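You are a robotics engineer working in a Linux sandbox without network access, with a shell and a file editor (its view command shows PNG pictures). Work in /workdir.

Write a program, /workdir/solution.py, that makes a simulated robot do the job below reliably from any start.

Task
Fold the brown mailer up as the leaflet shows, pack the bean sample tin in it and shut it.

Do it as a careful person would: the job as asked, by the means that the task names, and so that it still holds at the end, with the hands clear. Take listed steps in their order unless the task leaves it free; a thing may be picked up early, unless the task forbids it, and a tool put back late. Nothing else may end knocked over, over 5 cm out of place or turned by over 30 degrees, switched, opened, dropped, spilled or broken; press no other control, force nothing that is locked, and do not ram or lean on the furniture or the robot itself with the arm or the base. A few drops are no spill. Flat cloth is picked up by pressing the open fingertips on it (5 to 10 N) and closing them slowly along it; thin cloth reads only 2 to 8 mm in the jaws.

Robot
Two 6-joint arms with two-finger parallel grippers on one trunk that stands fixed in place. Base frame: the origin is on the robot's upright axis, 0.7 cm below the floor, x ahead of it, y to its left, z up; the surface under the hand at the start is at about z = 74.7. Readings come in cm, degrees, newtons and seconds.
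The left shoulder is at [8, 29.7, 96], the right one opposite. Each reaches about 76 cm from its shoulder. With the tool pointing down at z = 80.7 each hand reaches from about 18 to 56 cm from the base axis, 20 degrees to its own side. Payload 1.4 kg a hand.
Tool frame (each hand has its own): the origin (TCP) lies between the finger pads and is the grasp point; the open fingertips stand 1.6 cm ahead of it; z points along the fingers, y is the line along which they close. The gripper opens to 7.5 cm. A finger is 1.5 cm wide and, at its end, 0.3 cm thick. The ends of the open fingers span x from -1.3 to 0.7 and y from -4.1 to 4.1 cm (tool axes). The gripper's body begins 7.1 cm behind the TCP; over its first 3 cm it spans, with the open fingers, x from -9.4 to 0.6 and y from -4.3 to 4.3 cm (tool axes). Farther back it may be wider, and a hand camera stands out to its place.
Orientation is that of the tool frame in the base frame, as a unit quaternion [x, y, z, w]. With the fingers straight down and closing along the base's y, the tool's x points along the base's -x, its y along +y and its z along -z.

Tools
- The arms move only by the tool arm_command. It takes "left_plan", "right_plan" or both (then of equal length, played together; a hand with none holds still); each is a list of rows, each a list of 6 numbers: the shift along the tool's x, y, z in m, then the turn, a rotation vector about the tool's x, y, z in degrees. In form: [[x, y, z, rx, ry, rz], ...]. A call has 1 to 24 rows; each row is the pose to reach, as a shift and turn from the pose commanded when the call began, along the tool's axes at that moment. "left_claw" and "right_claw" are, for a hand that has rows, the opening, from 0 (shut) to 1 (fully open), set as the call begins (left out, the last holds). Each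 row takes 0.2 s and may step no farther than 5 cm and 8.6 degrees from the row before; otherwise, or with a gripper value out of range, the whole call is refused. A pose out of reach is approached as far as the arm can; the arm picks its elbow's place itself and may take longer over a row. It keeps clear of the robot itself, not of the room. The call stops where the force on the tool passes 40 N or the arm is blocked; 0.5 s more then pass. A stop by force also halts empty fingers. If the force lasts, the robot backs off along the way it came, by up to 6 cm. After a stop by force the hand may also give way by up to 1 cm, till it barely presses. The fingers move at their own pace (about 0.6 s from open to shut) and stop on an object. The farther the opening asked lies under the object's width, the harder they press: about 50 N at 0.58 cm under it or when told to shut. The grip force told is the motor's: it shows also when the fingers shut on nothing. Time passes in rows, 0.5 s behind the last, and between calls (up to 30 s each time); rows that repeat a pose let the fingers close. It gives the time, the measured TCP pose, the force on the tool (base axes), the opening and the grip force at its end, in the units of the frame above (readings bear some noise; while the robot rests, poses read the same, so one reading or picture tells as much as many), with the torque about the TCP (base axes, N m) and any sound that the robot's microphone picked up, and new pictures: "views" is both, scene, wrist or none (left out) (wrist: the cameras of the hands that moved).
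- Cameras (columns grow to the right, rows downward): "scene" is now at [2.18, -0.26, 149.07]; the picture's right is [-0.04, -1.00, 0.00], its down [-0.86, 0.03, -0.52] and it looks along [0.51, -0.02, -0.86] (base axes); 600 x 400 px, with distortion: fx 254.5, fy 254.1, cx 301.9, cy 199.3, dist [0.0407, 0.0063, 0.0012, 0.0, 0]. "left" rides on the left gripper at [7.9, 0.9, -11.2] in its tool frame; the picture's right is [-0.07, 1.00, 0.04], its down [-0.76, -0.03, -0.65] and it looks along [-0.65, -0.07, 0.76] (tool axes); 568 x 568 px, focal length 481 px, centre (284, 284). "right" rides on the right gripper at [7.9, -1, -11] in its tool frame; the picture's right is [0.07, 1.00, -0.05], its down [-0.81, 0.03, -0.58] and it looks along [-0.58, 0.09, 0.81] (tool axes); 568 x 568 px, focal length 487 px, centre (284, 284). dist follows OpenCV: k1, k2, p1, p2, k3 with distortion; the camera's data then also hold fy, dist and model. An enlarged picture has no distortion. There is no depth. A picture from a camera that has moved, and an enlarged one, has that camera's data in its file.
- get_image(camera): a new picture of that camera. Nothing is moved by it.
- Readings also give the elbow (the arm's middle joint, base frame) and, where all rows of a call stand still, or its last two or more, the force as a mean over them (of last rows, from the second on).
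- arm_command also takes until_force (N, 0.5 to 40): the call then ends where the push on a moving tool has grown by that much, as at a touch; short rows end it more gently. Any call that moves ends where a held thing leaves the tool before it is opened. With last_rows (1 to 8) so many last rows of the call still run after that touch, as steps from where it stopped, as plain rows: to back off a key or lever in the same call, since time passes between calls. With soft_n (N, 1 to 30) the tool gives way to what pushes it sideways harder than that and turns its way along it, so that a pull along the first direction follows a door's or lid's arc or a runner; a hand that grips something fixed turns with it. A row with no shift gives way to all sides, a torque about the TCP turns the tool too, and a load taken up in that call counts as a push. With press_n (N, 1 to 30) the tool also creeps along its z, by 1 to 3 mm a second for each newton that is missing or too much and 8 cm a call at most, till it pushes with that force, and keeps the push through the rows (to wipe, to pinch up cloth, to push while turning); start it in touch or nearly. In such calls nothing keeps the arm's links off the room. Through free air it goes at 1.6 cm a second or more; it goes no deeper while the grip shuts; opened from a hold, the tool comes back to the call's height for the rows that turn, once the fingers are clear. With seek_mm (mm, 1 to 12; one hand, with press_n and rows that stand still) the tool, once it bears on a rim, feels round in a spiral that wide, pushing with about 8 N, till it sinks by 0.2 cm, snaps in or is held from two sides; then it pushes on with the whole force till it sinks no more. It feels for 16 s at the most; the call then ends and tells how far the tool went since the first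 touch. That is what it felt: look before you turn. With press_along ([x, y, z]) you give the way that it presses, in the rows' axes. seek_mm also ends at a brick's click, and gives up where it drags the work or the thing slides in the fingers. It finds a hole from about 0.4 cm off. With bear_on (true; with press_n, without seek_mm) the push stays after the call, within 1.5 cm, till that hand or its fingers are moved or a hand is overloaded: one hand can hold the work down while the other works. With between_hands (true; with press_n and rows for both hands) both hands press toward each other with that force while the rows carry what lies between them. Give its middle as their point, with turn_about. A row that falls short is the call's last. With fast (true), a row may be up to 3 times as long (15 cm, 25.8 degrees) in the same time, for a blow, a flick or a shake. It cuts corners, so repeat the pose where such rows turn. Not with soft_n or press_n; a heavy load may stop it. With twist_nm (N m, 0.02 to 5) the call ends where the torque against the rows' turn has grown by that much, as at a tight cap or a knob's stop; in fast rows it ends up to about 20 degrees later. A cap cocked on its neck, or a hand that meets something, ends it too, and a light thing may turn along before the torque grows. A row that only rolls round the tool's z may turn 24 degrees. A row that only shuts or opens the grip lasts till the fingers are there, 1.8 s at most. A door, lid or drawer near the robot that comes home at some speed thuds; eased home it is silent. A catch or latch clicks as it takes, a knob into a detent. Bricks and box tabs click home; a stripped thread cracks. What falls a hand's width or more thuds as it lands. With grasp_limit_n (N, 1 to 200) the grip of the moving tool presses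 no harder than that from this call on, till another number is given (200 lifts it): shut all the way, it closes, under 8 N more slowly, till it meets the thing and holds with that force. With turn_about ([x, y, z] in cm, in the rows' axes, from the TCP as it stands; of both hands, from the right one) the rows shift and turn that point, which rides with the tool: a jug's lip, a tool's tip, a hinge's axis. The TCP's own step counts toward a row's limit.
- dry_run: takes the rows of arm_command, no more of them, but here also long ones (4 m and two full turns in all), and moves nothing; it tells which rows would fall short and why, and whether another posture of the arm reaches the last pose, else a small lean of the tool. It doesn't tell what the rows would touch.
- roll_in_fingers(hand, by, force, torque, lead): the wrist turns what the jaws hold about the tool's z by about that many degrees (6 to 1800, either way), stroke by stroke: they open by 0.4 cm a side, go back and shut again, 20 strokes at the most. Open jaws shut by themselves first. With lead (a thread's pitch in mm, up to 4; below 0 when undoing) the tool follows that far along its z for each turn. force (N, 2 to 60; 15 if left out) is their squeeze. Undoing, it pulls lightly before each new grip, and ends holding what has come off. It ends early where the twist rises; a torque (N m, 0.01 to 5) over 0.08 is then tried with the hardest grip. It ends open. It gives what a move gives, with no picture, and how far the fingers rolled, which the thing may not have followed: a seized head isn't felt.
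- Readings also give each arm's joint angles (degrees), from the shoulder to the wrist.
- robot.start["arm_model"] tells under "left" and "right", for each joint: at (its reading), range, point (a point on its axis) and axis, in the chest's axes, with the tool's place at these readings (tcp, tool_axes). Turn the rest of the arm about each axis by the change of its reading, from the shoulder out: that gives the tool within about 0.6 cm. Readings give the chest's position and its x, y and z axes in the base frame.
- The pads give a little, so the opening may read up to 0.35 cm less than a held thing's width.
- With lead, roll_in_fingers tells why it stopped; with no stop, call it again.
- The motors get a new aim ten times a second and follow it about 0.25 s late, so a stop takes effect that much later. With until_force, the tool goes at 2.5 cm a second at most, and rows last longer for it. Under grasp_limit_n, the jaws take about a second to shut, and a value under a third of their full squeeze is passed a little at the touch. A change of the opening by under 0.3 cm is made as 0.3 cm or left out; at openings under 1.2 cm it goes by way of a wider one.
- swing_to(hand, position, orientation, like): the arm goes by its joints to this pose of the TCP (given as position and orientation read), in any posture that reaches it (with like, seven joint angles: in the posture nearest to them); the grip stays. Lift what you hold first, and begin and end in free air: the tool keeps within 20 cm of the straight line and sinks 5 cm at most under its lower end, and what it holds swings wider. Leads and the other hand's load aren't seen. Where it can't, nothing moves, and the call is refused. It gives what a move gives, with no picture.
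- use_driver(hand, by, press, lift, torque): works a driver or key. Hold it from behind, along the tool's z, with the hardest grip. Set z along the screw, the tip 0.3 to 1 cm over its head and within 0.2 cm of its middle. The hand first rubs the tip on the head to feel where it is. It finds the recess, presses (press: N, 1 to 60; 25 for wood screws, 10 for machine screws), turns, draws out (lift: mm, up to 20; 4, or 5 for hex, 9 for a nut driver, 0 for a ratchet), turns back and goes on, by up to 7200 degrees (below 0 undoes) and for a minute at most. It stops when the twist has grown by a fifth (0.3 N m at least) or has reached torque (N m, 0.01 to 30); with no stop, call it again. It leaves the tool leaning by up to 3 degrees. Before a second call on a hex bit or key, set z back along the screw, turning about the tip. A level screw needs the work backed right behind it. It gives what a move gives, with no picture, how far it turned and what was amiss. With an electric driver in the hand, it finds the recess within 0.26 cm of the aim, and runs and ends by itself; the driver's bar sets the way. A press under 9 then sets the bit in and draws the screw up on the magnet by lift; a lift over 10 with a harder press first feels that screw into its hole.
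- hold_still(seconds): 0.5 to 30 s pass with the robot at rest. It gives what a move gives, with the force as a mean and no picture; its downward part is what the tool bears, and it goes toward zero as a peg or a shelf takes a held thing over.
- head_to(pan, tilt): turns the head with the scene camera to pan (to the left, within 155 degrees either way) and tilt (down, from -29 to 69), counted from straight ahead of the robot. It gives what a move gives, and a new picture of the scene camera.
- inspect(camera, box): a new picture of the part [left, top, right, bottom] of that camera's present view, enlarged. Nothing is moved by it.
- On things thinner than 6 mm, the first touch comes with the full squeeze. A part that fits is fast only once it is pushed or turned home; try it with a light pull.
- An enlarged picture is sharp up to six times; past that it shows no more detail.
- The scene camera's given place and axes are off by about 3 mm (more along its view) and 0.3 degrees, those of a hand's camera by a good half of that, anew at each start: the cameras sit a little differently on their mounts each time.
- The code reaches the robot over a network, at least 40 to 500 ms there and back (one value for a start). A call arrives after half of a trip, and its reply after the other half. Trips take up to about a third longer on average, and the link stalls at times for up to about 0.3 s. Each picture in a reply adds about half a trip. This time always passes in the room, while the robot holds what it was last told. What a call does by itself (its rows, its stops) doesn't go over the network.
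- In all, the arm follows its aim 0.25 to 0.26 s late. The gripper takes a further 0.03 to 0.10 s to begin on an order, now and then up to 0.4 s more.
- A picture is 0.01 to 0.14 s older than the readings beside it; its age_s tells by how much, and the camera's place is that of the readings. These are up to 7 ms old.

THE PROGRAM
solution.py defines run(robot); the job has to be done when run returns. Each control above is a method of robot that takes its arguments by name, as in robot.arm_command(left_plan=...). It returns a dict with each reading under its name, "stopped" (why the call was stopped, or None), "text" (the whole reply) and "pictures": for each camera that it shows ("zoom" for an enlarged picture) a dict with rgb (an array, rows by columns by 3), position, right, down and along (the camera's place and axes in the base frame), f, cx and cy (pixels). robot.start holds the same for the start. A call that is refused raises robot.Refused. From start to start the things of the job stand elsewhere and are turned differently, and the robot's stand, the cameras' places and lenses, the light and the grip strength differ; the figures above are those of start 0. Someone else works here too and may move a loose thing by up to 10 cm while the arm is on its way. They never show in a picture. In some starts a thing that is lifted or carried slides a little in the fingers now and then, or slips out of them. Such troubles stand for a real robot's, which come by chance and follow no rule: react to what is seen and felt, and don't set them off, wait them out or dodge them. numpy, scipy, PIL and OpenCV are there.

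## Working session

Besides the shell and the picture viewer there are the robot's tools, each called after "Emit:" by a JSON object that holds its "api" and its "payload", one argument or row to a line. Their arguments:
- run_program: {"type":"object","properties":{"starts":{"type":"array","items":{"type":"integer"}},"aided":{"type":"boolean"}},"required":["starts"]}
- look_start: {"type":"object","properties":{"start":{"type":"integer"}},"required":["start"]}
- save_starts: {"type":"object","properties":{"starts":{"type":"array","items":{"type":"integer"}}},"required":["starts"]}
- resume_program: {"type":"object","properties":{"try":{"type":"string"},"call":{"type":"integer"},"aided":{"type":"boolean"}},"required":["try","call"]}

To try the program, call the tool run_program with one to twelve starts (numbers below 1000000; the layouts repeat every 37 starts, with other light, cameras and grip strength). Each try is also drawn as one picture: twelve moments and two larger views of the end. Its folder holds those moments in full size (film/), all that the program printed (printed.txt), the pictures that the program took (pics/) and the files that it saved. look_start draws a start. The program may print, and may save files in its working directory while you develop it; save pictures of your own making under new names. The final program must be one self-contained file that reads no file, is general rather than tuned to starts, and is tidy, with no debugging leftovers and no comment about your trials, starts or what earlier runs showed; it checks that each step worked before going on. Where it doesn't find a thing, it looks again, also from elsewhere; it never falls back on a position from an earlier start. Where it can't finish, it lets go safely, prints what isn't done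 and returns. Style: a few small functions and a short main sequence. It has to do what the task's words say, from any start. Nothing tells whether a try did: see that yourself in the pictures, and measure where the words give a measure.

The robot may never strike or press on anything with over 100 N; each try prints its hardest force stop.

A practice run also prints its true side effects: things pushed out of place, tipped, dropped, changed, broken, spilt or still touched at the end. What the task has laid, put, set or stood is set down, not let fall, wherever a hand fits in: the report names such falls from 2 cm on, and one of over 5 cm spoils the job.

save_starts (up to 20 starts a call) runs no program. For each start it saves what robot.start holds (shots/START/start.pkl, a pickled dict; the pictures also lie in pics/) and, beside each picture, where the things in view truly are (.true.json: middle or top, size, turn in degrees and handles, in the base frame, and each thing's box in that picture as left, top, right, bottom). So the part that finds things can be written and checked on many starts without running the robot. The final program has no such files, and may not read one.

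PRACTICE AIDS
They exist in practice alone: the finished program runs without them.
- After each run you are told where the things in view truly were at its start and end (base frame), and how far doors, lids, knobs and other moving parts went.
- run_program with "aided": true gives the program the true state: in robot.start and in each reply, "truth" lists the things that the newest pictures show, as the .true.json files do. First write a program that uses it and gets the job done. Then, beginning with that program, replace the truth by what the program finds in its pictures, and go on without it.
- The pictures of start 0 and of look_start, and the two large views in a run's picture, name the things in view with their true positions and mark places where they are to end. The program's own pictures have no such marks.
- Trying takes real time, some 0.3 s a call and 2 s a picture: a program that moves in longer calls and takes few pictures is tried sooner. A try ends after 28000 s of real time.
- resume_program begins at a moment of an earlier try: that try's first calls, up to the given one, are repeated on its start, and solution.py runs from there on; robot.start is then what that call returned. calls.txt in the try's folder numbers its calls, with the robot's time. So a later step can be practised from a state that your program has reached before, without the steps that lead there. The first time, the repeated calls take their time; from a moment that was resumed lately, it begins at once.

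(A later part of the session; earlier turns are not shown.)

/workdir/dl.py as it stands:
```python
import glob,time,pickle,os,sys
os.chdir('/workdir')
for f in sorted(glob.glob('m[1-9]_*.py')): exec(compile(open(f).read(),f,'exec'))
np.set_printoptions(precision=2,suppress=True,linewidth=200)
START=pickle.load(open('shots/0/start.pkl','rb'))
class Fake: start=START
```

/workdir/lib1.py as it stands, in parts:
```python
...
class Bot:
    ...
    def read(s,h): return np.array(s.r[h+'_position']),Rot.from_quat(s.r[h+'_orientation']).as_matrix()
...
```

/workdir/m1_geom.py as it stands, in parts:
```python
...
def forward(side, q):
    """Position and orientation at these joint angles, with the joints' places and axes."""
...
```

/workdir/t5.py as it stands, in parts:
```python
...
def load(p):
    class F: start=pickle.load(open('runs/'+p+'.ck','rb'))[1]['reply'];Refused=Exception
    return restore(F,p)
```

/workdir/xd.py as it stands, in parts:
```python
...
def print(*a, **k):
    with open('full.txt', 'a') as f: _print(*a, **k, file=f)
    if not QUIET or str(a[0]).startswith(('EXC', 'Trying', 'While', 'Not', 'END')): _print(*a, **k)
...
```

Emit:
{"api": "run_program", "payload": {
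  "starts": [0,1,2,3,4,10,12,16],
  "aided": true
}}

```text
start 0: the program ran to its end; ended at 1210 s after 493 calls; force stops 0; side effects: none; picture: runs/098_start0/film.png
truly, at the start (base frame, cm): brown mailer middle [40.6, 20.1, 74.8], turned -98.0 degrees; bean sample tin middle [40.4, -21.3, 76.4], turned -19.0 degrees; brown mailer inside top [41.0, 20.1, 75.0], turned -98.0 degrees; brown mailer front wall middle [30.9, 21.6, 74.8], turned to 0.0 degrees (shut 90.0, open 0.0); brown mailer right inner wall middle [37.6, -0.6, 74.8], turned to 0.0 degrees (shut 90.0, open 0.0); brown mailer right wall top middle [38.0, 2.8, 74.8], turned to 0.0 degrees (shut 90.0, open 0.0); brown mailer right front ear middle [29.1, 8.2, 74.8], turned to -0.0 degrees (shut 90.0, open 0.0); brown mailer left front ear middle [33.0, 34.9, 74.8], turned to -0.0 degrees (shut 90.0, open 0.0); brown mailer right outer wall middle [38.6, 6.3, 74.8], turned to 0.0 degrees (shut 90.0, open 0.0); brown mailer left outer wall middle [42.6, 34.0, 74.8], turned to 0.0 degrees (shut 90.0, open 0.0); brown mailer left wall top middle [43.1, 37.4, 74.8], turned to 0.0 degrees (shut 90.0, open 0.0); brown mailer left inner wall middle [43.6, 40.8, 74.8], turned to 0.0 degrees (shut 90.0, open 0.0); brown mailer back wall middle [50.3, 18.7, 74.8], turned to -0.0 degrees (shut 90.0, open 0.0); brown mailer right back ear middle [48.2, 5.4, 74.8], turned to 0.0 degrees (shut 90.0, open 0.0); brown mailer left back ear middle [52.1, 32.1, 74.8], turned to 0.0 degrees (shut 90.0, open 0.0); brown mailer lid middle [59.8, 17.3, 74.8], turned to -0.0 degrees (shut 90.0, open 0.0)
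truly, at the end (base frame, cm): brown mailer middle [45.7, 3.9, 74.8], turned -80.0 degrees; brown mailer inside top [46.1, 4.0, 75.0], turned -80.0 degrees
truly, parts that move: brown mailer front wall turns from 90 (shut) to 0 (open) degrees: 0 at the start, 0 to 92 on the way, 53.5 at the end; brown mailer right inner wall turns from 90 (shut) to 0 (open) degrees: 0 at the start, -0.2 to 60.5 on the way, 30 at the end; brown mailer right wall top turns from 90 (shut) to 0 (open) degrees: 0 at the start, -0.2 to 105.8 on the way, 60.2 at the end; brown mailer right front ear turns from 90 (shut) to 0 (open) degrees: -0 at the start, -0 to 168.3 on the way, 90.7 at the end; brown mailer left front ear turns from 90 (shut) to 0 (open) degrees: -0 at the start, -0 to 167.8 on the way, 92.8 at the end; brown mailer right outer wall turns from 90 (shut) to 0 (open) degrees: 0 at the start, 0 to 90.4 on the way, 46 at the end; brown mailer left outer wall turns from 90 (shut) to 0 (open) degrees: 0 at the start, -0.1 to 4.8 on the way, 0.3 at the end; brown mailer left wall top turns from 90 (shut) to 0 (open) degrees: 0 at the start, -0.4 to 4.1 on the way, 1.1 at the end
EXC KeyError('dev stop at lock the right wall') [('main', 1967), ('fold_sides', 1827), ('ensure', 1722), ('begin', 1920)]
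END 1558s

start 1: the program ran to its end; ended at 235 s after 111 calls; force stops 4, the hardest at 79 N; side effects: none; picture: runs/098_start1/film.png
truly, at the start (base frame, cm): brown mailer middle [41.1, 19.9, 73.4], turned -22.0 degrees; bean sample tin middle [69.8, 0.4, 75.0], turned -65.0 degrees; brown mailer inside top [41.3, 20.3, 73.6], turned -22.0 degrees; brown mailer left outer wall middle [28.2, 25.2, 73.4], turned to 0.0 degrees (shut 90.0, open 0.0); brown mailer left wall top middle [25.0, 26.5, 73.4], turned to 0.0 degrees (shut 90.0, open 0.0); brown mailer left front ear middle [25.0, 16.1, 73.4], turned to -0.0 degrees (shut 90.0, open 0.0); brown mailer left back ear middle [32.3, 34.0, 73.4], turned to 0.0 degrees (shut 90.0, open 0.0); brown mailer left inner wall middle [21.8, 27.8, 73.4], turned to 0.0 degrees (shut 90.0, open 0.0); brown mailer front wall middle [37.4, 10.8, 73.4], turned to 0.0 degrees (shut 90.0, open 0.0); brown mailer back wall middle [44.9, 29.0, 73.4], turned to -0.0 degrees (shut 90.0, open 0.0); brown mailer left lid wing middle [37.4, 42.6, 73.4], turned to 0.0 degrees (shut 90.0, open 0.0); brown mailer right front ear middle [49.9, 5.8, 73.4], turned to -0.0 degrees (shut 90.0, open 0.0); brown mailer lid middle [48.5, 37.9, 73.4], turned to -0.0 degrees (shut 90.0, open 0.0); brown mailer right outer wall middle [54.1, 14.6, 73.4], turned to 0.0 degrees (shut 90.0, open 0.0); brown mailer right back ear middle [57.3, 23.7, 73.4], turned to 0.0 degrees (shut 90.0, open 0.0); brown mailer right wall top middle [57.3, 13.2, 73.4], turned to 0.0 degrees (shut 90.0, open 0.0)
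truly, at the end (base frame, cm): bean sample tin middle [69.9, 0.4, 75.0], turned -64.0 degrees; brown mailer left lid wing middle [37.4, 42.6, 73.4], turned to 0.0 degrees (shut 90.0, open 0.0); brown mailer left back ear middle [32.3, 34.0, 73.4], turned to 0.0 degrees (shut 90.0, open 0.0); brown mailer left inner wall middle [21.8, 27.8, 73.4], turned to 0.0 degrees (shut 90.0, open 0.0); brown mailer left wall top middle [25.0, 26.5, 73.4], turned to 0.0 degrees (shut 90.0, open 0.0)
truly, parts that move: brown mailer left outer wall turns from 90 (shut) to 0 (open) degrees: 0 at the start, 0 to 0 on the way, 0 at the end; brown mailer left wall top turns from 90 (shut) to 0 (open) degrees: 0 at the start, 0 to 0 on the way, 0 at the end; brown mailer left front ear turns from 90 (shut) to 0 (open) degrees: -0 at the start, -0 to -0 on the way, -0 at the end; brown mailer left back ear turns from 90 (shut) to 0 (open) degrees: 0 at the start, 0 to 0 on the way, 0 at the end; brown mailer left inner wall turns from 90 (shut) to 0 (open) degrees: 0 at the start, 0 to 0 on the way, 0 at the end; brown mailer front wall turns from 90 (shut) to 0 (open) degrees: 0 at the start, 0 to 0 on the way, 0 at the end; brown mailer back wall turns from 90 (shut) to 0 (open) degrees: -0 at the start, -0 to -0 on the way, -0 at the end; brown mailer left lid wing turns from 90 (shut) to 0 (open) degrees: 0 at the start, 0 to 0 on the way, 0 at the end
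Trying to slide the tin aside: a hand was stopped while it slid something
Trying to slide the tin aside: a hand was stopped while it slid something
EXC Failed('could not slide the tin aside') [('main', 1967), ('make_room', 1763), ('ensure', 1731)]
END 163s

start 2: the program ran to its end; ended at 138 s after 70 calls; force stops 0; side effects: none; picture: runs/098_start2/film.png
truly, at the start (base frame, cm): brown mailer middle [27.5, 22.9, 74.2], turned -75.0 degrees; bean sample tin middle [63.4, 22.1, 75.8], turned 79.0 degrees; brown mailer inside top [27.9, 23.0, 74.4], turned -75.0 degrees; brown mailer right inner wall middle [33.0, 2.7, 74.2], turned to 0.0 degrees (shut 90.0, open 0.0); brown mailer right wall top middle [32.1, 6.0, 74.2], turned to 0.0 degrees (shut 90.0, open 0.0); brown mailer right front ear middle [21.7, 7.4, 74.2], turned to -0.0 degrees (shut 90.0, open 0.0); brown mailer right outer wall middle [31.2, 9.4, 74.2], turned to 0.0 degrees (shut 90.0, open 0.0); brown mailer left outer wall middle [23.9, 36.4, 74.2], turned to 0.0 degrees (shut 90.0, open 0.0); brown mailer left back ear middle [33.3, 38.5, 74.2], turned to 0.0 degrees (shut 90.0, open 0.0); brown mailer left wall top middle [22.9, 39.8, 74.2], turned to 0.0 degrees (shut 90.0, open 0.0); brown mailer left inner wall middle [22.0, 43.1, 74.2], turned to 0.0 degrees (shut 90.0, open 0.0); brown mailer right back ear middle [40.4, 12.4, 74.2], turned to 0.0 degrees (shut 90.0, open 0.0); brown mailer front wall middle [18.1, 20.3, 74.2], turned to 0.0 degrees (shut 90.0, open 0.0); brown mailer left lid wing middle [43.3, 39.7, 74.2], turned to 0.0 degrees (shut 90.0, open 0.0); brown mailer back wall middle [37.0, 25.5, 74.2], turned to -0.0 degrees (shut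 90.0, open 0.0); brown mailer lid middle [46.3, 28.0, 74.2], turned to -0.0 degrees (shut 90.0, open 0.0)
truly, at the end (base frame, cm): brown mailer middle [27.5, 22.9, 74.2], turned -75.0 degrees; bean sample tin middle [63.4, 22.1, 75.8], turned 79.0 degrees; brown mailer inside top [27.9, 23.0, 74.4], turned -75.0 degrees; brown mailer left outer wall middle [23.9, 36.4, 74.2], turned to 0.0 degrees (shut 90.0, open 0.0); leaflet middle [43.8, 64.9, 87.4], turned -28.0 degrees; brown mailer left lid wing middle [43.3, 39.7, 74.2], turned to 0.0 degrees (shut 90.0, open 0.0)
truly, parts that move: brown mailer right inner wall turns from 90 (shut) to 0 (open) degrees: 0 at the start, 0 to 0 on the way, 0 at the end; brown mailer right wall top turns from 90 (shut) to 0 (open) degrees: 0 at the start, 0 to 0 on the way, 0 at the end; brown mailer right front ear turns from 90 (shut) to 0 (open) degrees: -0 at the start, -0 to -0 on the way, -0 at the end; brown mailer right outer wall turns from 90 (shut) to 0 (open) degrees: 0 at the start, 0 to 0 on the way, 0 at the end; brown mailer left outer wall turns from 90 (shut) to 0 (open) degrees: 0 at the start, 0 to 0 on the way, 0 at the end; brown mailer left back ear turns from 90 (shut) to 0 (open) degrees: 0 at the start, 0 to 0 on the way, 0 at the end; brown mailer left wall top turns from 90 (shut) to 0 (open) degrees: 0 at the start, 0 to 0 on the way, 0 at the end; brown mailer left inner wall turns from 90 (shut) to 0 (open) degrees: 0 at the start, 0 to 0 on the way, 0 at the end
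Trying to slide the tin aside: the right hand finds no free way
Trying to slide the tin aside: the right hand finds no free way
Trying to slide the tin aside: the right hand finds no free way
Trying to slide the tin aside: the right hand finds no free way
EXC Failed('could not slide the tin aside') [('main', 1967), ('make_room', 1763), ('ensure', 1731)]
END 98s

start 3: the program ran to its end; ended at 1197 s after 478 calls; force stops 0; side effects: none; picture: runs/098_start3/film.png
truly, at the start (base frame, cm): brown mailer middle [37.5, -1.5, 75.0], turned -86.0 degrees; bean sample tin middle [57.6, -26.7, 76.5], turned -24.0 degrees; brown mailer inside top [37.9, -1.5, 75.1], turned -86.0 degrees; brown mailer right inner wall middle [38.9, -22.4, 75.0], turned to 0.0 degrees (shut 90.0, open 0.0); brown mailer right wall top middle [38.6, -18.9, 75.0], turned to 0.0 degrees (shut 90.0, open 0.0); brown mailer right outer wall middle [38.4, -15.5, 75.0], turned to 0.0 degrees (shut 90.0, open 0.0); brown mailer right front ear middle [28.7, -15.6, 75.0], turned to -0.0 degrees (shut 90.0, open 0.0); brown mailer left front ear middle [26.9, 11.3, 75.0], turned to -0.0 degrees (shut 90.0, open 0.0); brown mailer front wall middle [27.7, -2.2, 75.0], turned to 0.0 degrees (shut 90.0, open 0.0); brown mailer right back ear middle [48.0, -14.3, 75.0], turned to 0.0 degrees (shut 90.0, open 0.0); brown mailer left outer wall middle [36.5, 12.5, 75.0], turned to 0.0 degrees (shut 90.0, open 0.0); brown mailer left wall top middle [36.3, 15.9, 75.0], turned to 0.0 degrees (shut 90.0, open 0.0); brown mailer left inner wall middle [36.1, 19.4, 75.0], turned to 0.0 degrees (shut 90.0, open 0.0); brown mailer left back ear middle [46.2, 12.6, 75.0], turned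 to 0.0 degrees (shut 90.0, open 0.0); brown mailer back wall middle [47.3, -0.8, 75.0], turned to -0.0 degrees (shut 90.0, open 0.0); brown mailer right lid wing middle [57.8, -12.2, 75.0], turned to 0.0 degrees (shut 90.0, open 0.0)
truly, at the end (base frame, cm): brown mailer middle [45.0, 0.9, 75.0], turned -76.0 degrees; bean sample tin middle [57.6, -26.7, 76.5], turned -24.0 degrees; brown mailer inside top [45.4, 1.0, 75.1], turned -76.0 degrees
truly, parts that move: brown mailer right inner wall turns from 90 (shut) to 0 (open) degrees: 0 at the start, 0 to 59.7 on the way, 28.6 at the end; brown mailer right wall top turns from 90 (shut) to 0 (open) degrees: 0 at the start, 0 to 119.3 on the way, 61.5 at the end; brown mailer right outer wall turns from 90 (shut) to 0 (open) degrees: 0 at the start, 0 to 90.4 on the way, 47.6 at the end; brown mailer right front ear turns from 90 (shut) to 0 (open) degrees: -0 at the start, -0.3 to 167 on the way, 91.5 at the end; brown mailer left front ear turns from 90 (shut) to 0 (open) degrees: -0 at the start, -0 to 168.6 on the way, 92 at the end; brown mailer front wall turns from 90 (shut) to 0 (open) degrees: 0 at the start, 0 to 92 on the way, 53.5 at the end; brown mailer right back ear turns from 90 (shut) to 0 (open) degrees: 0 at the start, -1.2 to 159.8 on the way, 87.9 at the end; brown mailer left outer wall turns from 90 (shut) to 0 (open) degrees: 0 at the start, 0 to 4.8 on the way, 0.3 at the end
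EXC KeyError('dev stop at lock the right wall') [('main', 1967), ('fold_sides', 1827), ('ensure', 1722), ('begin', 1920)]
END 1541s

start 4: the program ran to its end; ended at 1196 s after 528 calls; force stops 0; side effects: none; picture: runs/098_start4/film.png
truly, at the start (base frame, cm): brown mailer middle [34.8, 10.8, 73.6], turned -18.0 degrees; bean sample tin middle [58.4, -18.2, 75.2], turned 92.0 degrees; brown mailer inside top [34.9, 11.2, 73.8], turned -18.0 degrees; brown mailer back wall middle [37.9, 20.1, 73.6], turned to -0.0 degrees (shut 90.0, open 0.0); brown mailer left back ear middle [25.0, 24.3, 73.6], turned to 0.0 degrees (shut 90.0, open 0.0); brown mailer lid middle [40.9, 29.3, 73.6], turned to -0.0 degrees (shut 90.0, open 0.0); brown mailer right back ear middle [50.6, 15.7, 73.6], turned to 0.0 degrees (shut 90.0, open 0.0); brown mailer left outer wall middle [21.5, 15.2, 73.6], turned to 0.0 degrees (shut 90.0, open 0.0); brown mailer front wall middle [31.7, 1.5, 73.6], turned to 0.0 degrees (shut 90.0, open 0.0); brown mailer right outer wall middle [48.0, 6.4, 73.6], turned to 0.0 degrees (shut 90.0, open 0.0); brown mailer left lid wing middle [29.5, 33.2, 73.6], turned to 0.0 degrees (shut 90.0, open 0.0); brown mailer right wall top middle [51.3, 5.3, 73.6], turned to 0.0 degrees (shut 90.0, open 0.0); brown mailer right lid wing middle [52.4, 25.6, 73.6], turned to 0.0 degrees (shut 90.0, open 0.0); brown mailer left front ear middle [18.9, 5.9, 73.6], turned to -0.0 degrees (shut 90.0, open 0.0); brown mailer right front ear middle [44.5, -2.6, 73.6], turned to -0.0 degrees (shut 90.0, open 0.0); brown mailer right inner wall middle [54.6, 4.2, 73.6], turned to 0.0 degrees (shut 90.0, open 0.0)
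truly, at the end (base frame, cm): brown mailer middle [44.7, 2.9, 73.6], turned -77.0 degrees; bean sample tin middle [55.5, -28.4, 75.2], turned 90.0 degrees; brown mailer inside top [45.1, 3.0, 73.8], turned -77.0 degrees
truly, parts that move: brown mailer back wall turns from 90 (shut) to 0 (open) degrees: -0 at the start, -0 to 138.3 on the way, 71.8 at the end; brown mailer left back ear turns from 90 (shut) to 0 (open) degrees: 0 at the start, -5.1 to 172 on the way, 93.5 at the end; brown mailer lid turns from 90 (shut) to 0 (open) degrees: -0 at the start, -20.9 to 11.7 on the way, -7.7 at the end; brown mailer right back ear turns from 90 (shut) to 0 (open) degrees: 0 at the start, -1.2 to 159.8 on the way, 85.2 at the end; brown mailer left outer wall turns from 90 (shut) to 0 (open) degrees: 0 at the start, 0 to 4.5 on the way, 0.1 at the end; brown mailer front wall turns from 90 (shut) to 0 (open) degrees: 0 at the start, 0 to 92 on the way, 53.5 at the end; brown mailer right outer wall turns from 90 (shut) to 0 (open) degrees: 0 at the start, 0 to 90.4 on the way, 44.8 at the end; brown mailer left lid wing turns from 90 (shut) to 0 (open) degrees: 0 at the start, -1.2 to 0.1 on the way, -1.2 at the end
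EXC KeyError('dev stop at lock the right wall') [('main', 1967), ('fold_sides', 1827), ('ensure', 1722), ('begin', 1920)]
END 1517s

start 10: the program ran to its end; ended at 258 s after 110 calls; force stops 6, the hardest at 103 N; side effects: none; picture: runs/098_start10/film.png
truly, at the start (base frame, cm): brown mailer middle [43.0, 7.8, 73.7], turned -48.0 degrees; bean sample tin middle [70.7, 3.5, 75.3], turned 148.0 degrees; brown mailer inside top [43.3, 8.1, 73.9], turned -48.0 degrees; brown mailer left wall top middle [31.2, 20.8, 73.7], turned to 0.0 degrees (shut 90.0, open 0.0); brown mailer left inner wall middle [28.9, 23.3, 73.7], turned to 0.0 degrees (shut 90.0, open 0.0); brown mailer left outer wall middle [33.6, 18.2, 73.7], turned to 0.0 degrees (shut 90.0, open 0.0); brown mailer left back ear middle [41.1, 24.3, 73.7], turned to 0.0 degrees (shut 90.0, open 0.0); brown mailer left front ear middle [26.8, 11.3, 73.7], turned to -0.0 degrees (shut 90.0, open 0.0); brown mailer front wall middle [35.8, 1.3, 73.7], turned to 0.0 degrees (shut 90.0, open 0.0); brown mailer left lid wing middle [49.4, 30.0, 73.7], turned to 0.0 degrees (shut 90.0, open 0.0); brown mailer right front ear middle [44.9, -8.6, 73.7], turned to -0.0 degrees (shut 90.0, open 0.0); brown mailer back wall middle [50.3, 14.4, 73.7], turned to -0.0 degrees (shut 90.0, open 0.0); brown mailer lid middle [57.4, 20.9, 73.7], turned to -0.0 degrees (shut 90.0, open 0.0); brown mailer right outer wall middle [52.4, -2.5, 73.7], turned to 0.0 degrees (shut 90.0, open 0.0); brown mailer right wall top middle [54.7, -5.1, 73.7], turned to 0.0 degrees (shut 90.0, open 0.0); brown mailer right inner wall middle [57.1, -7.6, 73.7], turned to 0.0 degrees (shut 90.0, open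 0.0)
truly, at the end (base frame, cm): brown mailer middle [43.0, 7.8, 73.7], turned -48.0 degrees; bean sample tin middle [70.7, 3.5, 75.3], turned 148.0 degrees; brown mailer left inner wall middle [28.9, 23.3, 73.7], turned to 0.0 degrees (shut 90.0, open 0.0)
truly, parts that move: brown mailer left wall top turns from 90 (shut) to 0 (open) degrees: 0 at the start, 0 to 0 on the way, 0 at the end; brown mailer left inner wall turns from 90 (shut) to 0 (open) degrees: 0 at the start, 0 to 0 on the way, 0 at the end; brown mailer left outer wall turns from 90 (shut) to 0 (open) degrees: 0 at the start, 0 to 0 on the way, 0 at the end; brown mailer left back ear turns from 90 (shut) to 0 (open) degrees: 0 at the start, 0 to 0 on the way, 0 at the end; brown mailer left front ear turns from 90 (shut) to 0 (open) degrees: -0 at the start, -0 to -0 on the way, -0 at the end; brown mailer front wall turns from 90 (shut) to 0 (open) degrees: 0 at the start, 0 to 0 on the way, 0 at the end; brown mailer left lid wing turns from 90 (shut) to 0 (open) degrees: 0 at the start, 0 to 0 on the way, 0 at the end; brown mailer right front ear turns from 90 (shut) to 0 (open) degrees: -0 at the start, -0 to -0 on the way, -0 at the end
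Trying to slide the tin aside: a hand was stopped while it slid something
Trying to slide the tin aside: a hand was stopped while it slid something
Trying to slide the tin aside: a hand was stopped while it slid something
EXC Failed('could not slide the tin aside') [('main', 1967), ('make_room', 1763), ('ensure', 1731)]
END 174s

start 12: the program ran to its end; ended at 1732 s after 747 calls; force stops 0; side effects: roast box left roll is still touched; picture: runs/098_start12/film.png
truly, at the start (base frame, cm): brown mailer middle [44.6, 0.9, 73.5], turned -33.0 degrees; bean sample tin middle [73.0, -34.0, 75.0], turned -172.0 degrees; brown mailer inside top [44.9, 1.3, 73.6], turned -33.0 degrees; brown mailer left wall top middle [30.1, 10.6, 73.5], turned to 0.0 degrees (shut 90.0, open 0.0); brown mailer left outer wall middle [33.0, 8.7, 73.5], turned to 0.0 degrees (shut 90.0, open 0.0); brown mailer left inner wall middle [27.2, 12.5, 73.5], turned to 0.0 degrees (shut 90.0, open 0.0); brown mailer left back ear middle [38.7, 16.4, 73.5], turned to 0.0 degrees (shut 90.0, open 0.0); brown mailer left front ear middle [28.1, 0.3, 73.5], turned to -0.0 degrees (shut 90.0, open 0.0); brown mailer back wall middle [50.1, 9.1, 73.5], turned to -0.0 degrees (shut 90.0, open 0.0); brown mailer left lid wing middle [45.4, 23.9, 73.5], turned to 0.0 degrees (shut 90.0, open 0.0); brown mailer front wall middle [39.2, -7.2, 73.5], turned to 0.0 degrees (shut 90.0, open 0.0); brown mailer lid middle [55.4, 17.2, 73.5], turned to -0.0 degrees (shut 90.0, open 0.0); brown mailer right front ear middle [50.6, -14.6, 73.5], turned to -0.0 degrees (shut 90.0, open 0.0); brown mailer right outer wall middle [56.3, -6.8, 73.5], turned to 0.0 degrees (shut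 90.0, open 0.0); brown mailer right back ear middle [61.2, 1.6, 73.5], turned to 0.0 degrees (shut 90.0, open 0.0); brown mailer tuck flap middle [60.5, 24.9, 73.5], turned to -0.0 degrees (shut 90.0, open 0.0)
truly, at the end (base frame, cm): brown mailer middle [41.3, 2.3, 73.5], turned -90.0 degrees; bean sample tin middle [41.0, 3.0, 75.3], turned -90.0 degrees; brown mailer left wall top middle [41.3, 12.8, 79.8], turned to 95.0 degrees (shut 90.0, open 0.0); brown mailer left lid wing middle [41.7, 12.0, 83.0], turned to 90.1 degrees (shut 90.0, open 0.0); brown mailer left outer wall middle [41.3, 13.1, 76.7], turned to 89.6 degrees (shut 90.0, open 0.0); brown mailer left inner wall middle [41.3, 12.5, 76.6], turned to 85.3 degrees (shut 90.0, open 0.0); brown mailer left back ear middle [44.9, 12.8, 76.5], turned to 89.6 degrees (shut 90.0, open 0.0); brown mailer lid middle [43.6, 2.3, 84.5], turned to 43.7 degrees (shut 90.0, open 0.0); brown mailer back wall middle [48.0, 2.3, 76.6], turned to 89.6 degrees (shut 90.0, open 0.0); brown mailer front wall middle [34.7, 2.3, 76.6], turned to 89.7 degrees (shut 90.0, open 0.0); brown mailer tuck flap middle [36.5, 2.3, 88.3], turned to 65.4 degrees (shut 90.0, open 0.0); brown mailer right lid wing middle [41.8, -7.3, 83.0], turned to 91.6 degrees (shut 90.0, open 0.0); brown mailer right wall top middle [41.4, -8.2, 79.8], turned to 90.6 degrees (shut 90.0, open 0.0); brown mailer right inner wall middle [41.4, -7.8, 76.7], turned to 88.7 degrees (shut 90.0, open 0.0); brown mailer right outer wall middle [41.4, -8.6, 76.7], turned to 89.6 degrees (shut 90.0, open 0.0); leaflet middle [74.6, 39.7, 86.6], turned -45.0 degrees
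truly, parts that move: brown mailer left wall top turns from 90 (shut) to 0 (open) degrees: 0 at the start, -0.3 to 104.5 on the way, 95 at the end; brown mailer left outer wall turns from 90 (shut) to 0 (open) degrees: 0 at the start, -0.1 to 90.5 on the way, 89.6 at the end; brown mailer left inner wall turns from 90 (shut) to 0 (open) degrees: 0 at the start, 0 to 109.3 on the way, 85.3 at the end; brown mailer left back ear turns from 90 (shut) to 0 (open) degrees: 0 at the start, -5.7 to 171 on the way, 89.6 at the end; brown mailer left front ear turns from 90 (shut) to 0 (open) degrees: -0 at the start, -0 to 164.2 on the way, 89.6 at the end; brown mailer back wall turns from 90 (shut) to 0 (open) degrees: -0 at the start, -0 to 139 on the way, 89.6 at the end; brown mailer left lid wing turns from 90 (shut) to 0 (open) degrees: 0 at the start, 0 to 163.2 on the way, 90.1 at the end; brown mailer front wall turns from 90 (shut) to 0 (open) degrees: 0 at the start, 0 to 92 on the way, 89.7 at the end
EXC KeyError('dev stop at fold the tuck') [('main', 1967), ('shut', 1846), ('fold', 1751), ('ensure', 1722), ('begin', 1920)]
END 2267s

start 16: the program ran to its end; ended at 131 s after 68 calls; force stops 0; side effects: none; picture: runs/098_start16/film.png
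truly, at the start (base frame, cm): brown mailer middle [29.7, 18.2, 74.1], turned -30.0 degrees; bean sample tin middle [66.8, 13.7, 75.7], turned 26.0 degrees; brown mailer inside top [29.9, 18.5, 74.3], turned -30.0 degrees; brown mailer left back ear middle [22.8, 33.3, 74.1], turned to 0.0 degrees (shut 90.0, open 0.0); brown mailer left outer wall middle [17.6, 25.1, 74.1], turned to 0.0 degrees (shut 90.0, open 0.0); brown mailer back wall middle [34.6, 26.7, 74.1], turned to -0.0 degrees (shut 90.0, open 0.0); brown mailer left lid wing middle [29.0, 41.2, 74.1], turned to 0.0 degrees (shut 90.0, open 0.0); brown mailer lid middle [39.4, 35.0, 74.1], turned to -0.0 degrees (shut 90.0, open 0.0); brown mailer front wall middle [24.8, 9.7, 74.1], turned to 0.0 degrees (shut 90.0, open 0.0); brown mailer tuck flap middle [44.0, 43.1, 74.1], turned to -0.0 degrees (shut 90.0, open 0.0); brown mailer right back ear middle [46.2, 19.8, 74.1], turned to 0.0 degrees (shut 90.0, open 0.0); brown mailer right lid wing middle [49.9, 29.1, 74.1], turned to 0.0 degrees (shut 90.0, open 0.0); brown mailer right outer wall middle [41.8, 11.2, 74.1], turned to 0.0 degrees (shut 90.0, open 0.0); brown mailer right wall top middle [44.9, 9.4, 74.1], turned to 0.0 degrees (shut 90.0, open 0.0); brown mailer right front ear middle [36.6, 3.0, 74.1], turned to -0.0 degrees (shut 90.0, open 0.0); brown mailer right inner wall middle [47.8, 7.7, 74.1], turned to 0.0 degrees (shut 90.0, open 0.0)
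truly, at the end (base frame, cm): brown mailer middle [29.7, 18.2, 74.1], turned -30.0 degrees; bean sample tin middle [66.8, 13.7, 75.7], turned 26.0 degrees; brown mailer lid middle [39.4, 35.0, 74.1], turned to -0.0 degrees (shut 90.0, open 0.0); brown mailer tuck flap middle [44.0, 43.1, 74.1], turned to -0.0 degrees (shut 90.0, open 0.0); brown mailer back wall middle [34.6, 26.7, 74.1], turned to -0.0 degrees (shut 90.0, open 0.0); leaflet middle [56.5, 54.7, 87.2], turned -37.0 degrees
truly, parts that move: brown mailer left back ear turns from 90 (shut) to 0 (open) degrees: 0 at the start, 0 to 0 on the way, 0 at the end; brown mailer left outer wall turns from 90 (shut) to 0 (open) degrees: 0 at the start, 0 to 0 on the way, 0 at the end; brown mailer back wall turns from 90 (shut) to 0 (open) degrees: -0 at the start, -0 to -0 on the way, -0 at the end; brown mailer left lid wing turns from 90 (shut) to 0 (open) degrees: 0 at the start, 0 to 0 on the way, 0 at the end; brown mailer lid turns from 90 (shut) to 0 (open) degrees: -0 at the start, -0 to -0 on the way, -0 at the end; brown mailer front wall turns from 90 (shut) to 0 (open) degrees: 0 at the start, 0 to 0 on the way, 0 at the end; brown mailer tuck flap turns from 90 (shut) to 0 (open) degrees: -0 at the start, -0 to -0 on the way, -0 at the end; brown mailer right back ear turns from 90 (shut) to 0 (open) degrees: 0 at the start, 0 to 0 on the way, 0 at the end
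Trying to slide the tin aside: the right hand finds no free way
Trying to slide the tin aside: the right hand finds no free way
Trying to slide the tin aside: the right hand finds no free way
Trying to slide the tin aside: the right hand finds no free way
EXC Failed('could not slide the tin aside') [('main', 1967), ('make_room', 1763), ('ensure', 1731)]
END 94s
```

```bash
cd /workdir; for s in 1 10 2 16; do echo == $s; W=170 ./ft 098 $s '^station' | head -14; done; python3 -c "
exec(open('dl.py').read())
np.set_printoptions(precision=1,suppress=True,linewidth=200)
L=pickle.load(open('runs/098_start10/log.pkl','rb'))
k0=[i for i,l in enumerate(L) if not l[1]][0]
for k,l in enumerate(L):
  if k0-4<k<k0+8: print(k,int(l[1]),l[2],l[3],forward(l[0],l[2])[0],l[4],l[5])
" | sed 's/  */ /g'
```

```text
== 1
station [42 9 73.3 -90] blank [41.5 20.1 73.3 -22] tin [70.1 .9 73.3 115.5] edge 48 21
## 49 slide the tin aside 72s
 slide right [70.1 .9 76.7] [66 -20 76.7] [-.6 .5 -.6] 1.2 3.0
 >> stopped in row 9 (right hand): the force on the tool passed its limit at 79 N (the readings are from after the stop); the commande
Trying to slide the tin aside: a hand was stopped while it slid something
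 >> stopped in row 11 (right hand): the force on the tool passed its limit at 49 N (the readings are from after the stop); the command
## 63 slide the tin aside 93s
 slide right [70.1 .9 76.7] [66 -20 76.7] [-.6 .5 -.6] 1.2 3.0
 >> stopped in row 8 (right hand): the force on the tool passed its limit at 52 N (the readings are from after the stop); the commande
Trying to slide the tin aside: a hand was stopped while it slid something
 >> stopped in row 10 (right hand): the force on the tool passed its limit at 40 N (the readings are from after the stop); the command
## 76 slide the tin aside 113s
 slide right [70.1 .9 76.7] [66 -20 76.7] [-.6 .5 -.6] 1.2 3.0
## 93 slide the tin aside 137s
== 10
station [42 8 73.7 -90] blank [42.9 8.1 73.7 -47.8] tin [70.5 3.7 73.7 147.9] edge 48 21
## 52 slide the tin aside 83s
 slide right [70.5 3.7 77.1] [62 -20 77.1] [-.6 .5 -.6] .2 -.1
 LIMIT right [26.1 86.1 24 12 95.5 45.8]
 >> stopped in row 6 (right hand): the force on the tool passed its limit at 70 N (the readings are from after the stop); the commande
Trying to slide the tin aside: a hand was stopped while it slid something
 >> stopped in row 12 (right hand): the force on the tool passed its limit at 64 N (the readings are from after the stop); the command
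## 66 slide the tin aside 106s
 slide right [70.5 3.7 77.1] [62 -20 77.1] [-.6 .5 -.6] .2 -.1
 >> stopped in row 6 (right hand): the force on the tool passed its limit at 50 N (the readings are from after the stop); the commande
Trying to slide the tin aside: a hand was stopped while it slid something
 >> stopped in row 12 (right hand): the force on the tool passed its limit at 65 N (the readings are from after the stop); the command
## 79 slide the tin aside 126s
 slide right [70.5 3.8 77.1] [62 -20 77.1] [-.6 .5 -.6] .2 -.1
== 2
station [41 10 74.5 -90] blank [27.6 22.9 74.5 -75.1] tin [63.4 21.9 74.5 78.2] edge 58 17
## 52 slide the tin aside 82s
 slide right [63.4 21.9 77.9] [74 -10 77.9] [-.6 .5 -.6] -2.1 .2
Trying to slide the tin aside: the right hand finds no free way
## 57 slide the tin aside 88s
 slide right [63.4 21.9 77.9] [74 -10 77.9] [-.6 .5 -.6] -2.1 .2
Trying to slide the tin aside: the right hand finds no free way
## 61 slide the tin aside 91s
 slide right [63.4 21.9 77.9] [74 -10 77.9] [-.6 .5 -.6] -2.1 .2
Trying to slide the tin aside: the right hand finds no free way
## 65 slide the tin aside 95s
 slide right [63.4 21.9 77.9] [74 -10 77.9] [-.6 .5 -.6] -2.1 .2
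Trying to slide the tin aside: the right hand finds no free way
== 16
station [41 8 73.9 -90] blank [29.8 18.1 73.9 -29.9] tin [66.7 13.6 73.9 26.6] edge 59 15
## 50 slide the tin aside 77s
 slide right [66.7 13.6 77.3] [72 -14 77.3] [-.6 .5 -.6] -.7 6.6
Trying to slide the tin aside: the right hand finds no free way
## 55 slide the tin aside 82s
 slide right [66.8 13.6 77.3] [72 -14 77.3] [-.6 .5 -.6] -.7 6.6
Trying to slide the tin aside: the right hand finds no free way
## 59 slide the tin aside 86s
 slide right [66.7 13.6 77.3] [72 -14 77.3] [-.6 .5 -.6] -.7 6.6
Trying to slide the tin aside: the right hand finds no free way
## 63 slide the tin aside 90s
 slide right [66.7 13.6 77.3] [72 -14 77.3] [-.6 .5 -.6] -.7 6.6
Trying to slide the tin aside: the right hand finds no free way
26 1 [ 3.2 54. 45.8 31.7 93.9 32.7] [ 3.2 55.8 43.6 30.1 95.1 33.8] [ 71.3 -25.3 93.4] [0. 0. 0.] [-13.3, -0.6, -2.5]
27 1 [27.1 80.4 25.9 15.6 94.9 44.8] [27.2 82.7 24.2 15.3 96.1 45.8] [70.9 4.9 83. ] [0. 0. 0.] [-6.8, -4.6, 1.9]
28 1 [26.8 84.4 27.6 11.9 94.8 45.1] [26.5 91.5 29.6 27. 95.8 42.6] [70.6 4.3 78. ] [ 0. 0. -10.] [-3.5, -1.1, 11.4]
29 0 [23.2 78.2 41.3 10.9 93.7 42.3] [ 7.8 58.1 92.1 -4.6 84.7 31.2] [69.4 -0.9 75.4] [ -2.4 -3.5 -10. ] [-3.1, -1.9, -0.2]
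30 0 [13.5 59.6 77. -0.3 89.8 36.4] [23.3 78.9 40.7 11.6 94.2 42.6] [ 65. -13.1 74.8] [0. 0. 0.] [8.6, 2.9, -0.5]
31 1 [22.8 53.7 72.6 7.5 92.6 42.8] [23.5 52.4 70. 6.8 94.2 42.6] [63.3 -3.6 81.9] [0. 0. 0.] [0.2, -0.6, -2.6]
32 1 [-41.1 4.8 83.2 61.9 91.4 9.1] [-41.4 -0.1 90.7 58.5 89.3 8.7] [ 34.5 -54.5 104.8] [0. 0. 0.] [5.3, -2.9, 3.5]
33 1 [-58.9 -10.5 87.8 76.7 91.9 -0.2] [-60.7 -15.9 95.9 73.5 88.7 -1.3] [ 19.4 -53.5 108.2] [0. 0. 0.] [3.9, -2.3, 3.9]
34 1 [ 3.7 55.4 44.1 32.4 94. 32.2] [ 3.8 56.7 43. 30.7 95.2 33.5] [ 71.5 -24.7 92.9] [0. 0. 0.] [-14.4, -0.6, -2.9]
35 1 [26.8 81.4 24.3 16.8 94.9 44.6] [27.2 82.6 24.4 15.2 96.1 45.8] [71. 4.5 82.6] [0. 0. 0.] [-6.8, -3.9, 2.8]
36 1 [26.7 84.3 27. 13.8 94.6 45.1] [26.8 91.4 29.8 27. 95.9 42.6] [70.3 4.1 78. ] [ 0. 0. -10.] [2.9, 1.6, 13.3]
```

```bash
cd /workdir && W=140 ./ft 098 0 | grep -v ' hold \[\| around \| pinched\| upright'
```

```text
bias [0 -.6 .1 .2]
## 197 left front ear 323s
-2 6 9 12 16 21 25 29 33 37 42 49 59 216 pried LfrontE=30 
 LOOK 0 moved [0 -.1 .6] 
## 222 front 399s
 227 under l tip [-10.7 -11.4 .1] err [-1.1 -.1 .1] m34 front=4 LfrontE=59 
 236 lifted l tip [-10.2 -8.8 4.1] err [-.6 .5 0] m26 MOVED [.1 -.3 0 1.2] front=74 LfrontE=68 
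 LOOK 1 moved [.1 -.3 1.2] front=36 LfrontE=38 
## 243 back 470s
 258 top l tip [-3.8 5.7 15.7] err [.2 -.4 -.4] m10 MOVED [5.7 0 6.6 -.2] tilt 81 front=25 back=81 
 LOOK 2 moved [-.2 .3 .3] front=40 back=31 
 plan lid [3.1 2 2.7 3.1 1.2 .5 .4 .4 .3 .3] [(75, 15, -60), (60, 0, -40), (45, 0, -40)]
 286 top r tip [4 -4.5 8.6] err [0 .6 .2] m47 back=139 lid=11 LbackE=-6 
 LOOK 3 moved [0 0 0] back=74 lid=1 LbackE=-1 
## 293 lock the right wall 667s
## 293 right back ear 667s
## 293 hold the front 667s
 LOOK 4 moved [1.1 -.3 .7] 
 plan right back ear [1.2 .9 .5 .4 .3 .3 .3 .2 .2 .1 .1 .1 .6 2.2] [(30, 0, 20), (45, 0, 0), (30, 45, -20)]
 317 top r tip [7 6.7 2.7] err [.3 .1 -.2] m20 front=90 back=55 RbackE=159 
 LOOK 5 moved [0 0 0] RbackE=89 
## 320 right front ear 798s
 plan right front ear [.5 .5 .5 .4 .3 .2 .3 .4 .4 .4 .6 .6 .9 2.6] [(30, 30, -120), (45, 30, -120), (15, -15, -60)]
 337 top r tip [6.8 -5 3] err [0 0 -.1] m28 RfrontE=162 
 LOOK 6 moved [0 0 0] RfrontE=91 
## 342 right outer 918s
 344 under r tip [21.5 -2.2 1.1] err [.1 -.2 -0] m35 MOVED [.8 .3 2.5 .2] tilt 10 front=80 Louter=3 
 346 lowered r tip [21.4 -2.5 1.5] err [-.1 .1 .4] m35 front=88 Router=12 Rtop=6 Rinner=6 
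 353 top r tip [10.4 -2.1 10.3] err [.1 -.1 -0] m43 front=81 Router=89 
 LOOK 7 moved [.3 .1 .8] Router=43 Rtop=1 Rinner=1 
## 356 left back ear 1003s
## 356 hold the front 1003s
 LOOK 8 moved [0 0 .1] front=52 
 LOOK 9 moved [.4 .3 -.1] 
 plan left back ear [1.7 1.5 1 1 .8 .5 .4 .3 .3 .2 .1 .1 .9 2.7] [(30, 0, -60), (30, 0, -60), (30, 30, 0)]
 387 top l tip [-6.7 7.2 2.7] err [0 0 -.1] m40 front=89 LbackE=171 
 LOOK 10 moved [0 0 0] LbackE=94 
## 390 left front ear 1162s
 plan left front ear [.3 .3 .3 .3 .3 .3 .3 .2 .3 .5 1.1 2.7] [(30, 30, -20), (30, 15, -40), (15, -15, -60)]
 405 top l tip [-6.8 -5 3.3] err [0 .1 .2] m32 LfrontE=164 
 LOOK 11 moved [0 0 0] LfrontE=93 
## 409 lid 1266s
## 409 hold the ears 1266s
 414 notch l tip [-5.3 4.7 6.9] err [.6 -.5 1] m28 front=92 back=62 LbackE=100 
 415 notch l tip [-5.3 2.8 5.7] err [.7 -1 -.2] m28 back=79 
 416 notch l tip [-5.6 1.3 4.9] err [.3 -1.1 -.7] m27 back=92 LbackE=97 
 417 notch l tip [-5.6 1.5 4.9] err [.3 .3 -.2] m27 
 418 notch l tip [-5.9 0 4.1] err [0 .3 -.3] m26 back=90 
 419 notch l tip [-6 .1 4.1] err [-.1 .5 -.4] m26 
 420 notch l tip [-5.7 .2 4.4] err [.1 .6 -0] m26 
 421 notch l tip [-5.9 0 4] err [0 .4 -.4] m26 
 424 alone l tip [-5.7 0 4.2] err [.1 .4 -.2] m26 
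 LOOK 12 moved [0 0 0] 
 plan lid [.2 .1 0 0] [(30, 60, -120), (30, 60, -120), (30, 60, -120), (30, 60, -120)]
 435 top r tip [1.1 11 17.2] err [.1 0 0] m68 lid=-23 LbackE=104 LfrontE=100 
 LOOK 13 moved [0 0 0] lid=-9 
## 439 roll 1405s
 449 up r tip [12.2 -2 7.5] err [0 0 .1] m42 back=90 Router=90 Rtop=4 
 453 over r tip [9.9 -2.2 5.9] err [-.2 -.2 -.2] m46 Rtop=69 Rinner=15 
 457 out r tip [14.7 -2.2 4.9] err [.2 -.2 .2] m46 Router=53 Rtop=106 Rinner=5 
 458 creased r tip [16.7 -1.9 6.5] err [-.1 .1 0] m47 Router=43 Rtop=62 
 464 home r tip [8.4 -.9 7.7] err [-.8 .1 1.9] m60 Router=86 Rtop=72 
 465 down r tip [10.8 -.9 6.6] err [1.5 -.4 3.1] m69 Router=64 Rtop=56 Rinner=60 RbackE=94 
 >> the left forearm leant on something, up to 7 N
 >> the left forearm leant on something, up to 6 N
 467 shut .66 r tip [8.7 6.6 7.1] err [-1.8 4.1 5.3] m50 MOVED [2.3 .7 0 8.6] Router=61 Rtop=77 Rinner=37 
 >> the left forearm leant on something, up to 6 N
 469 cycle .97 92.0 90.5 61.0 76.7 37.1 clicks 0
 471 cycle 1.13 92.0 90.5 61.0 76.7 37.1 clicks 0
 473 cycle .90 92.0 90.4 61.0 76.7 37.1 clicks 0
 475 cycle 1.09 92.0 90.4 61.0 76.7 37.2 clicks 0
 477 cycle 1.17 92.0 90.4 61.0 76.7 37.2 clicks 0
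 479 cycle 1.05 92.0 90.4 61.0 76.7 37.2 clicks 0
 481 cycle .94 92.0 90.4 61.0 76.7 37.2 clicks 0
 483 cycle 1.01 92.0 90.4 61.0 76.7 37.2 clicks 0
 >> the left forearm leant on something, up to 5 N
 >> the left forearm leant on something, up to 5 N
 >> the left forearm leant on something, up to 5 N
 486 off 3.04 92.0 90.4 46.1 60.3 30.0 clicks 0
 >> the left forearm leant on something, up to 7 N
 LOOK 14 moved [2.3 .7 8.2] front=54 back=73 Router=46 Rtop=60 Rinner=30 LbackE=94 LfrontE=93 
```

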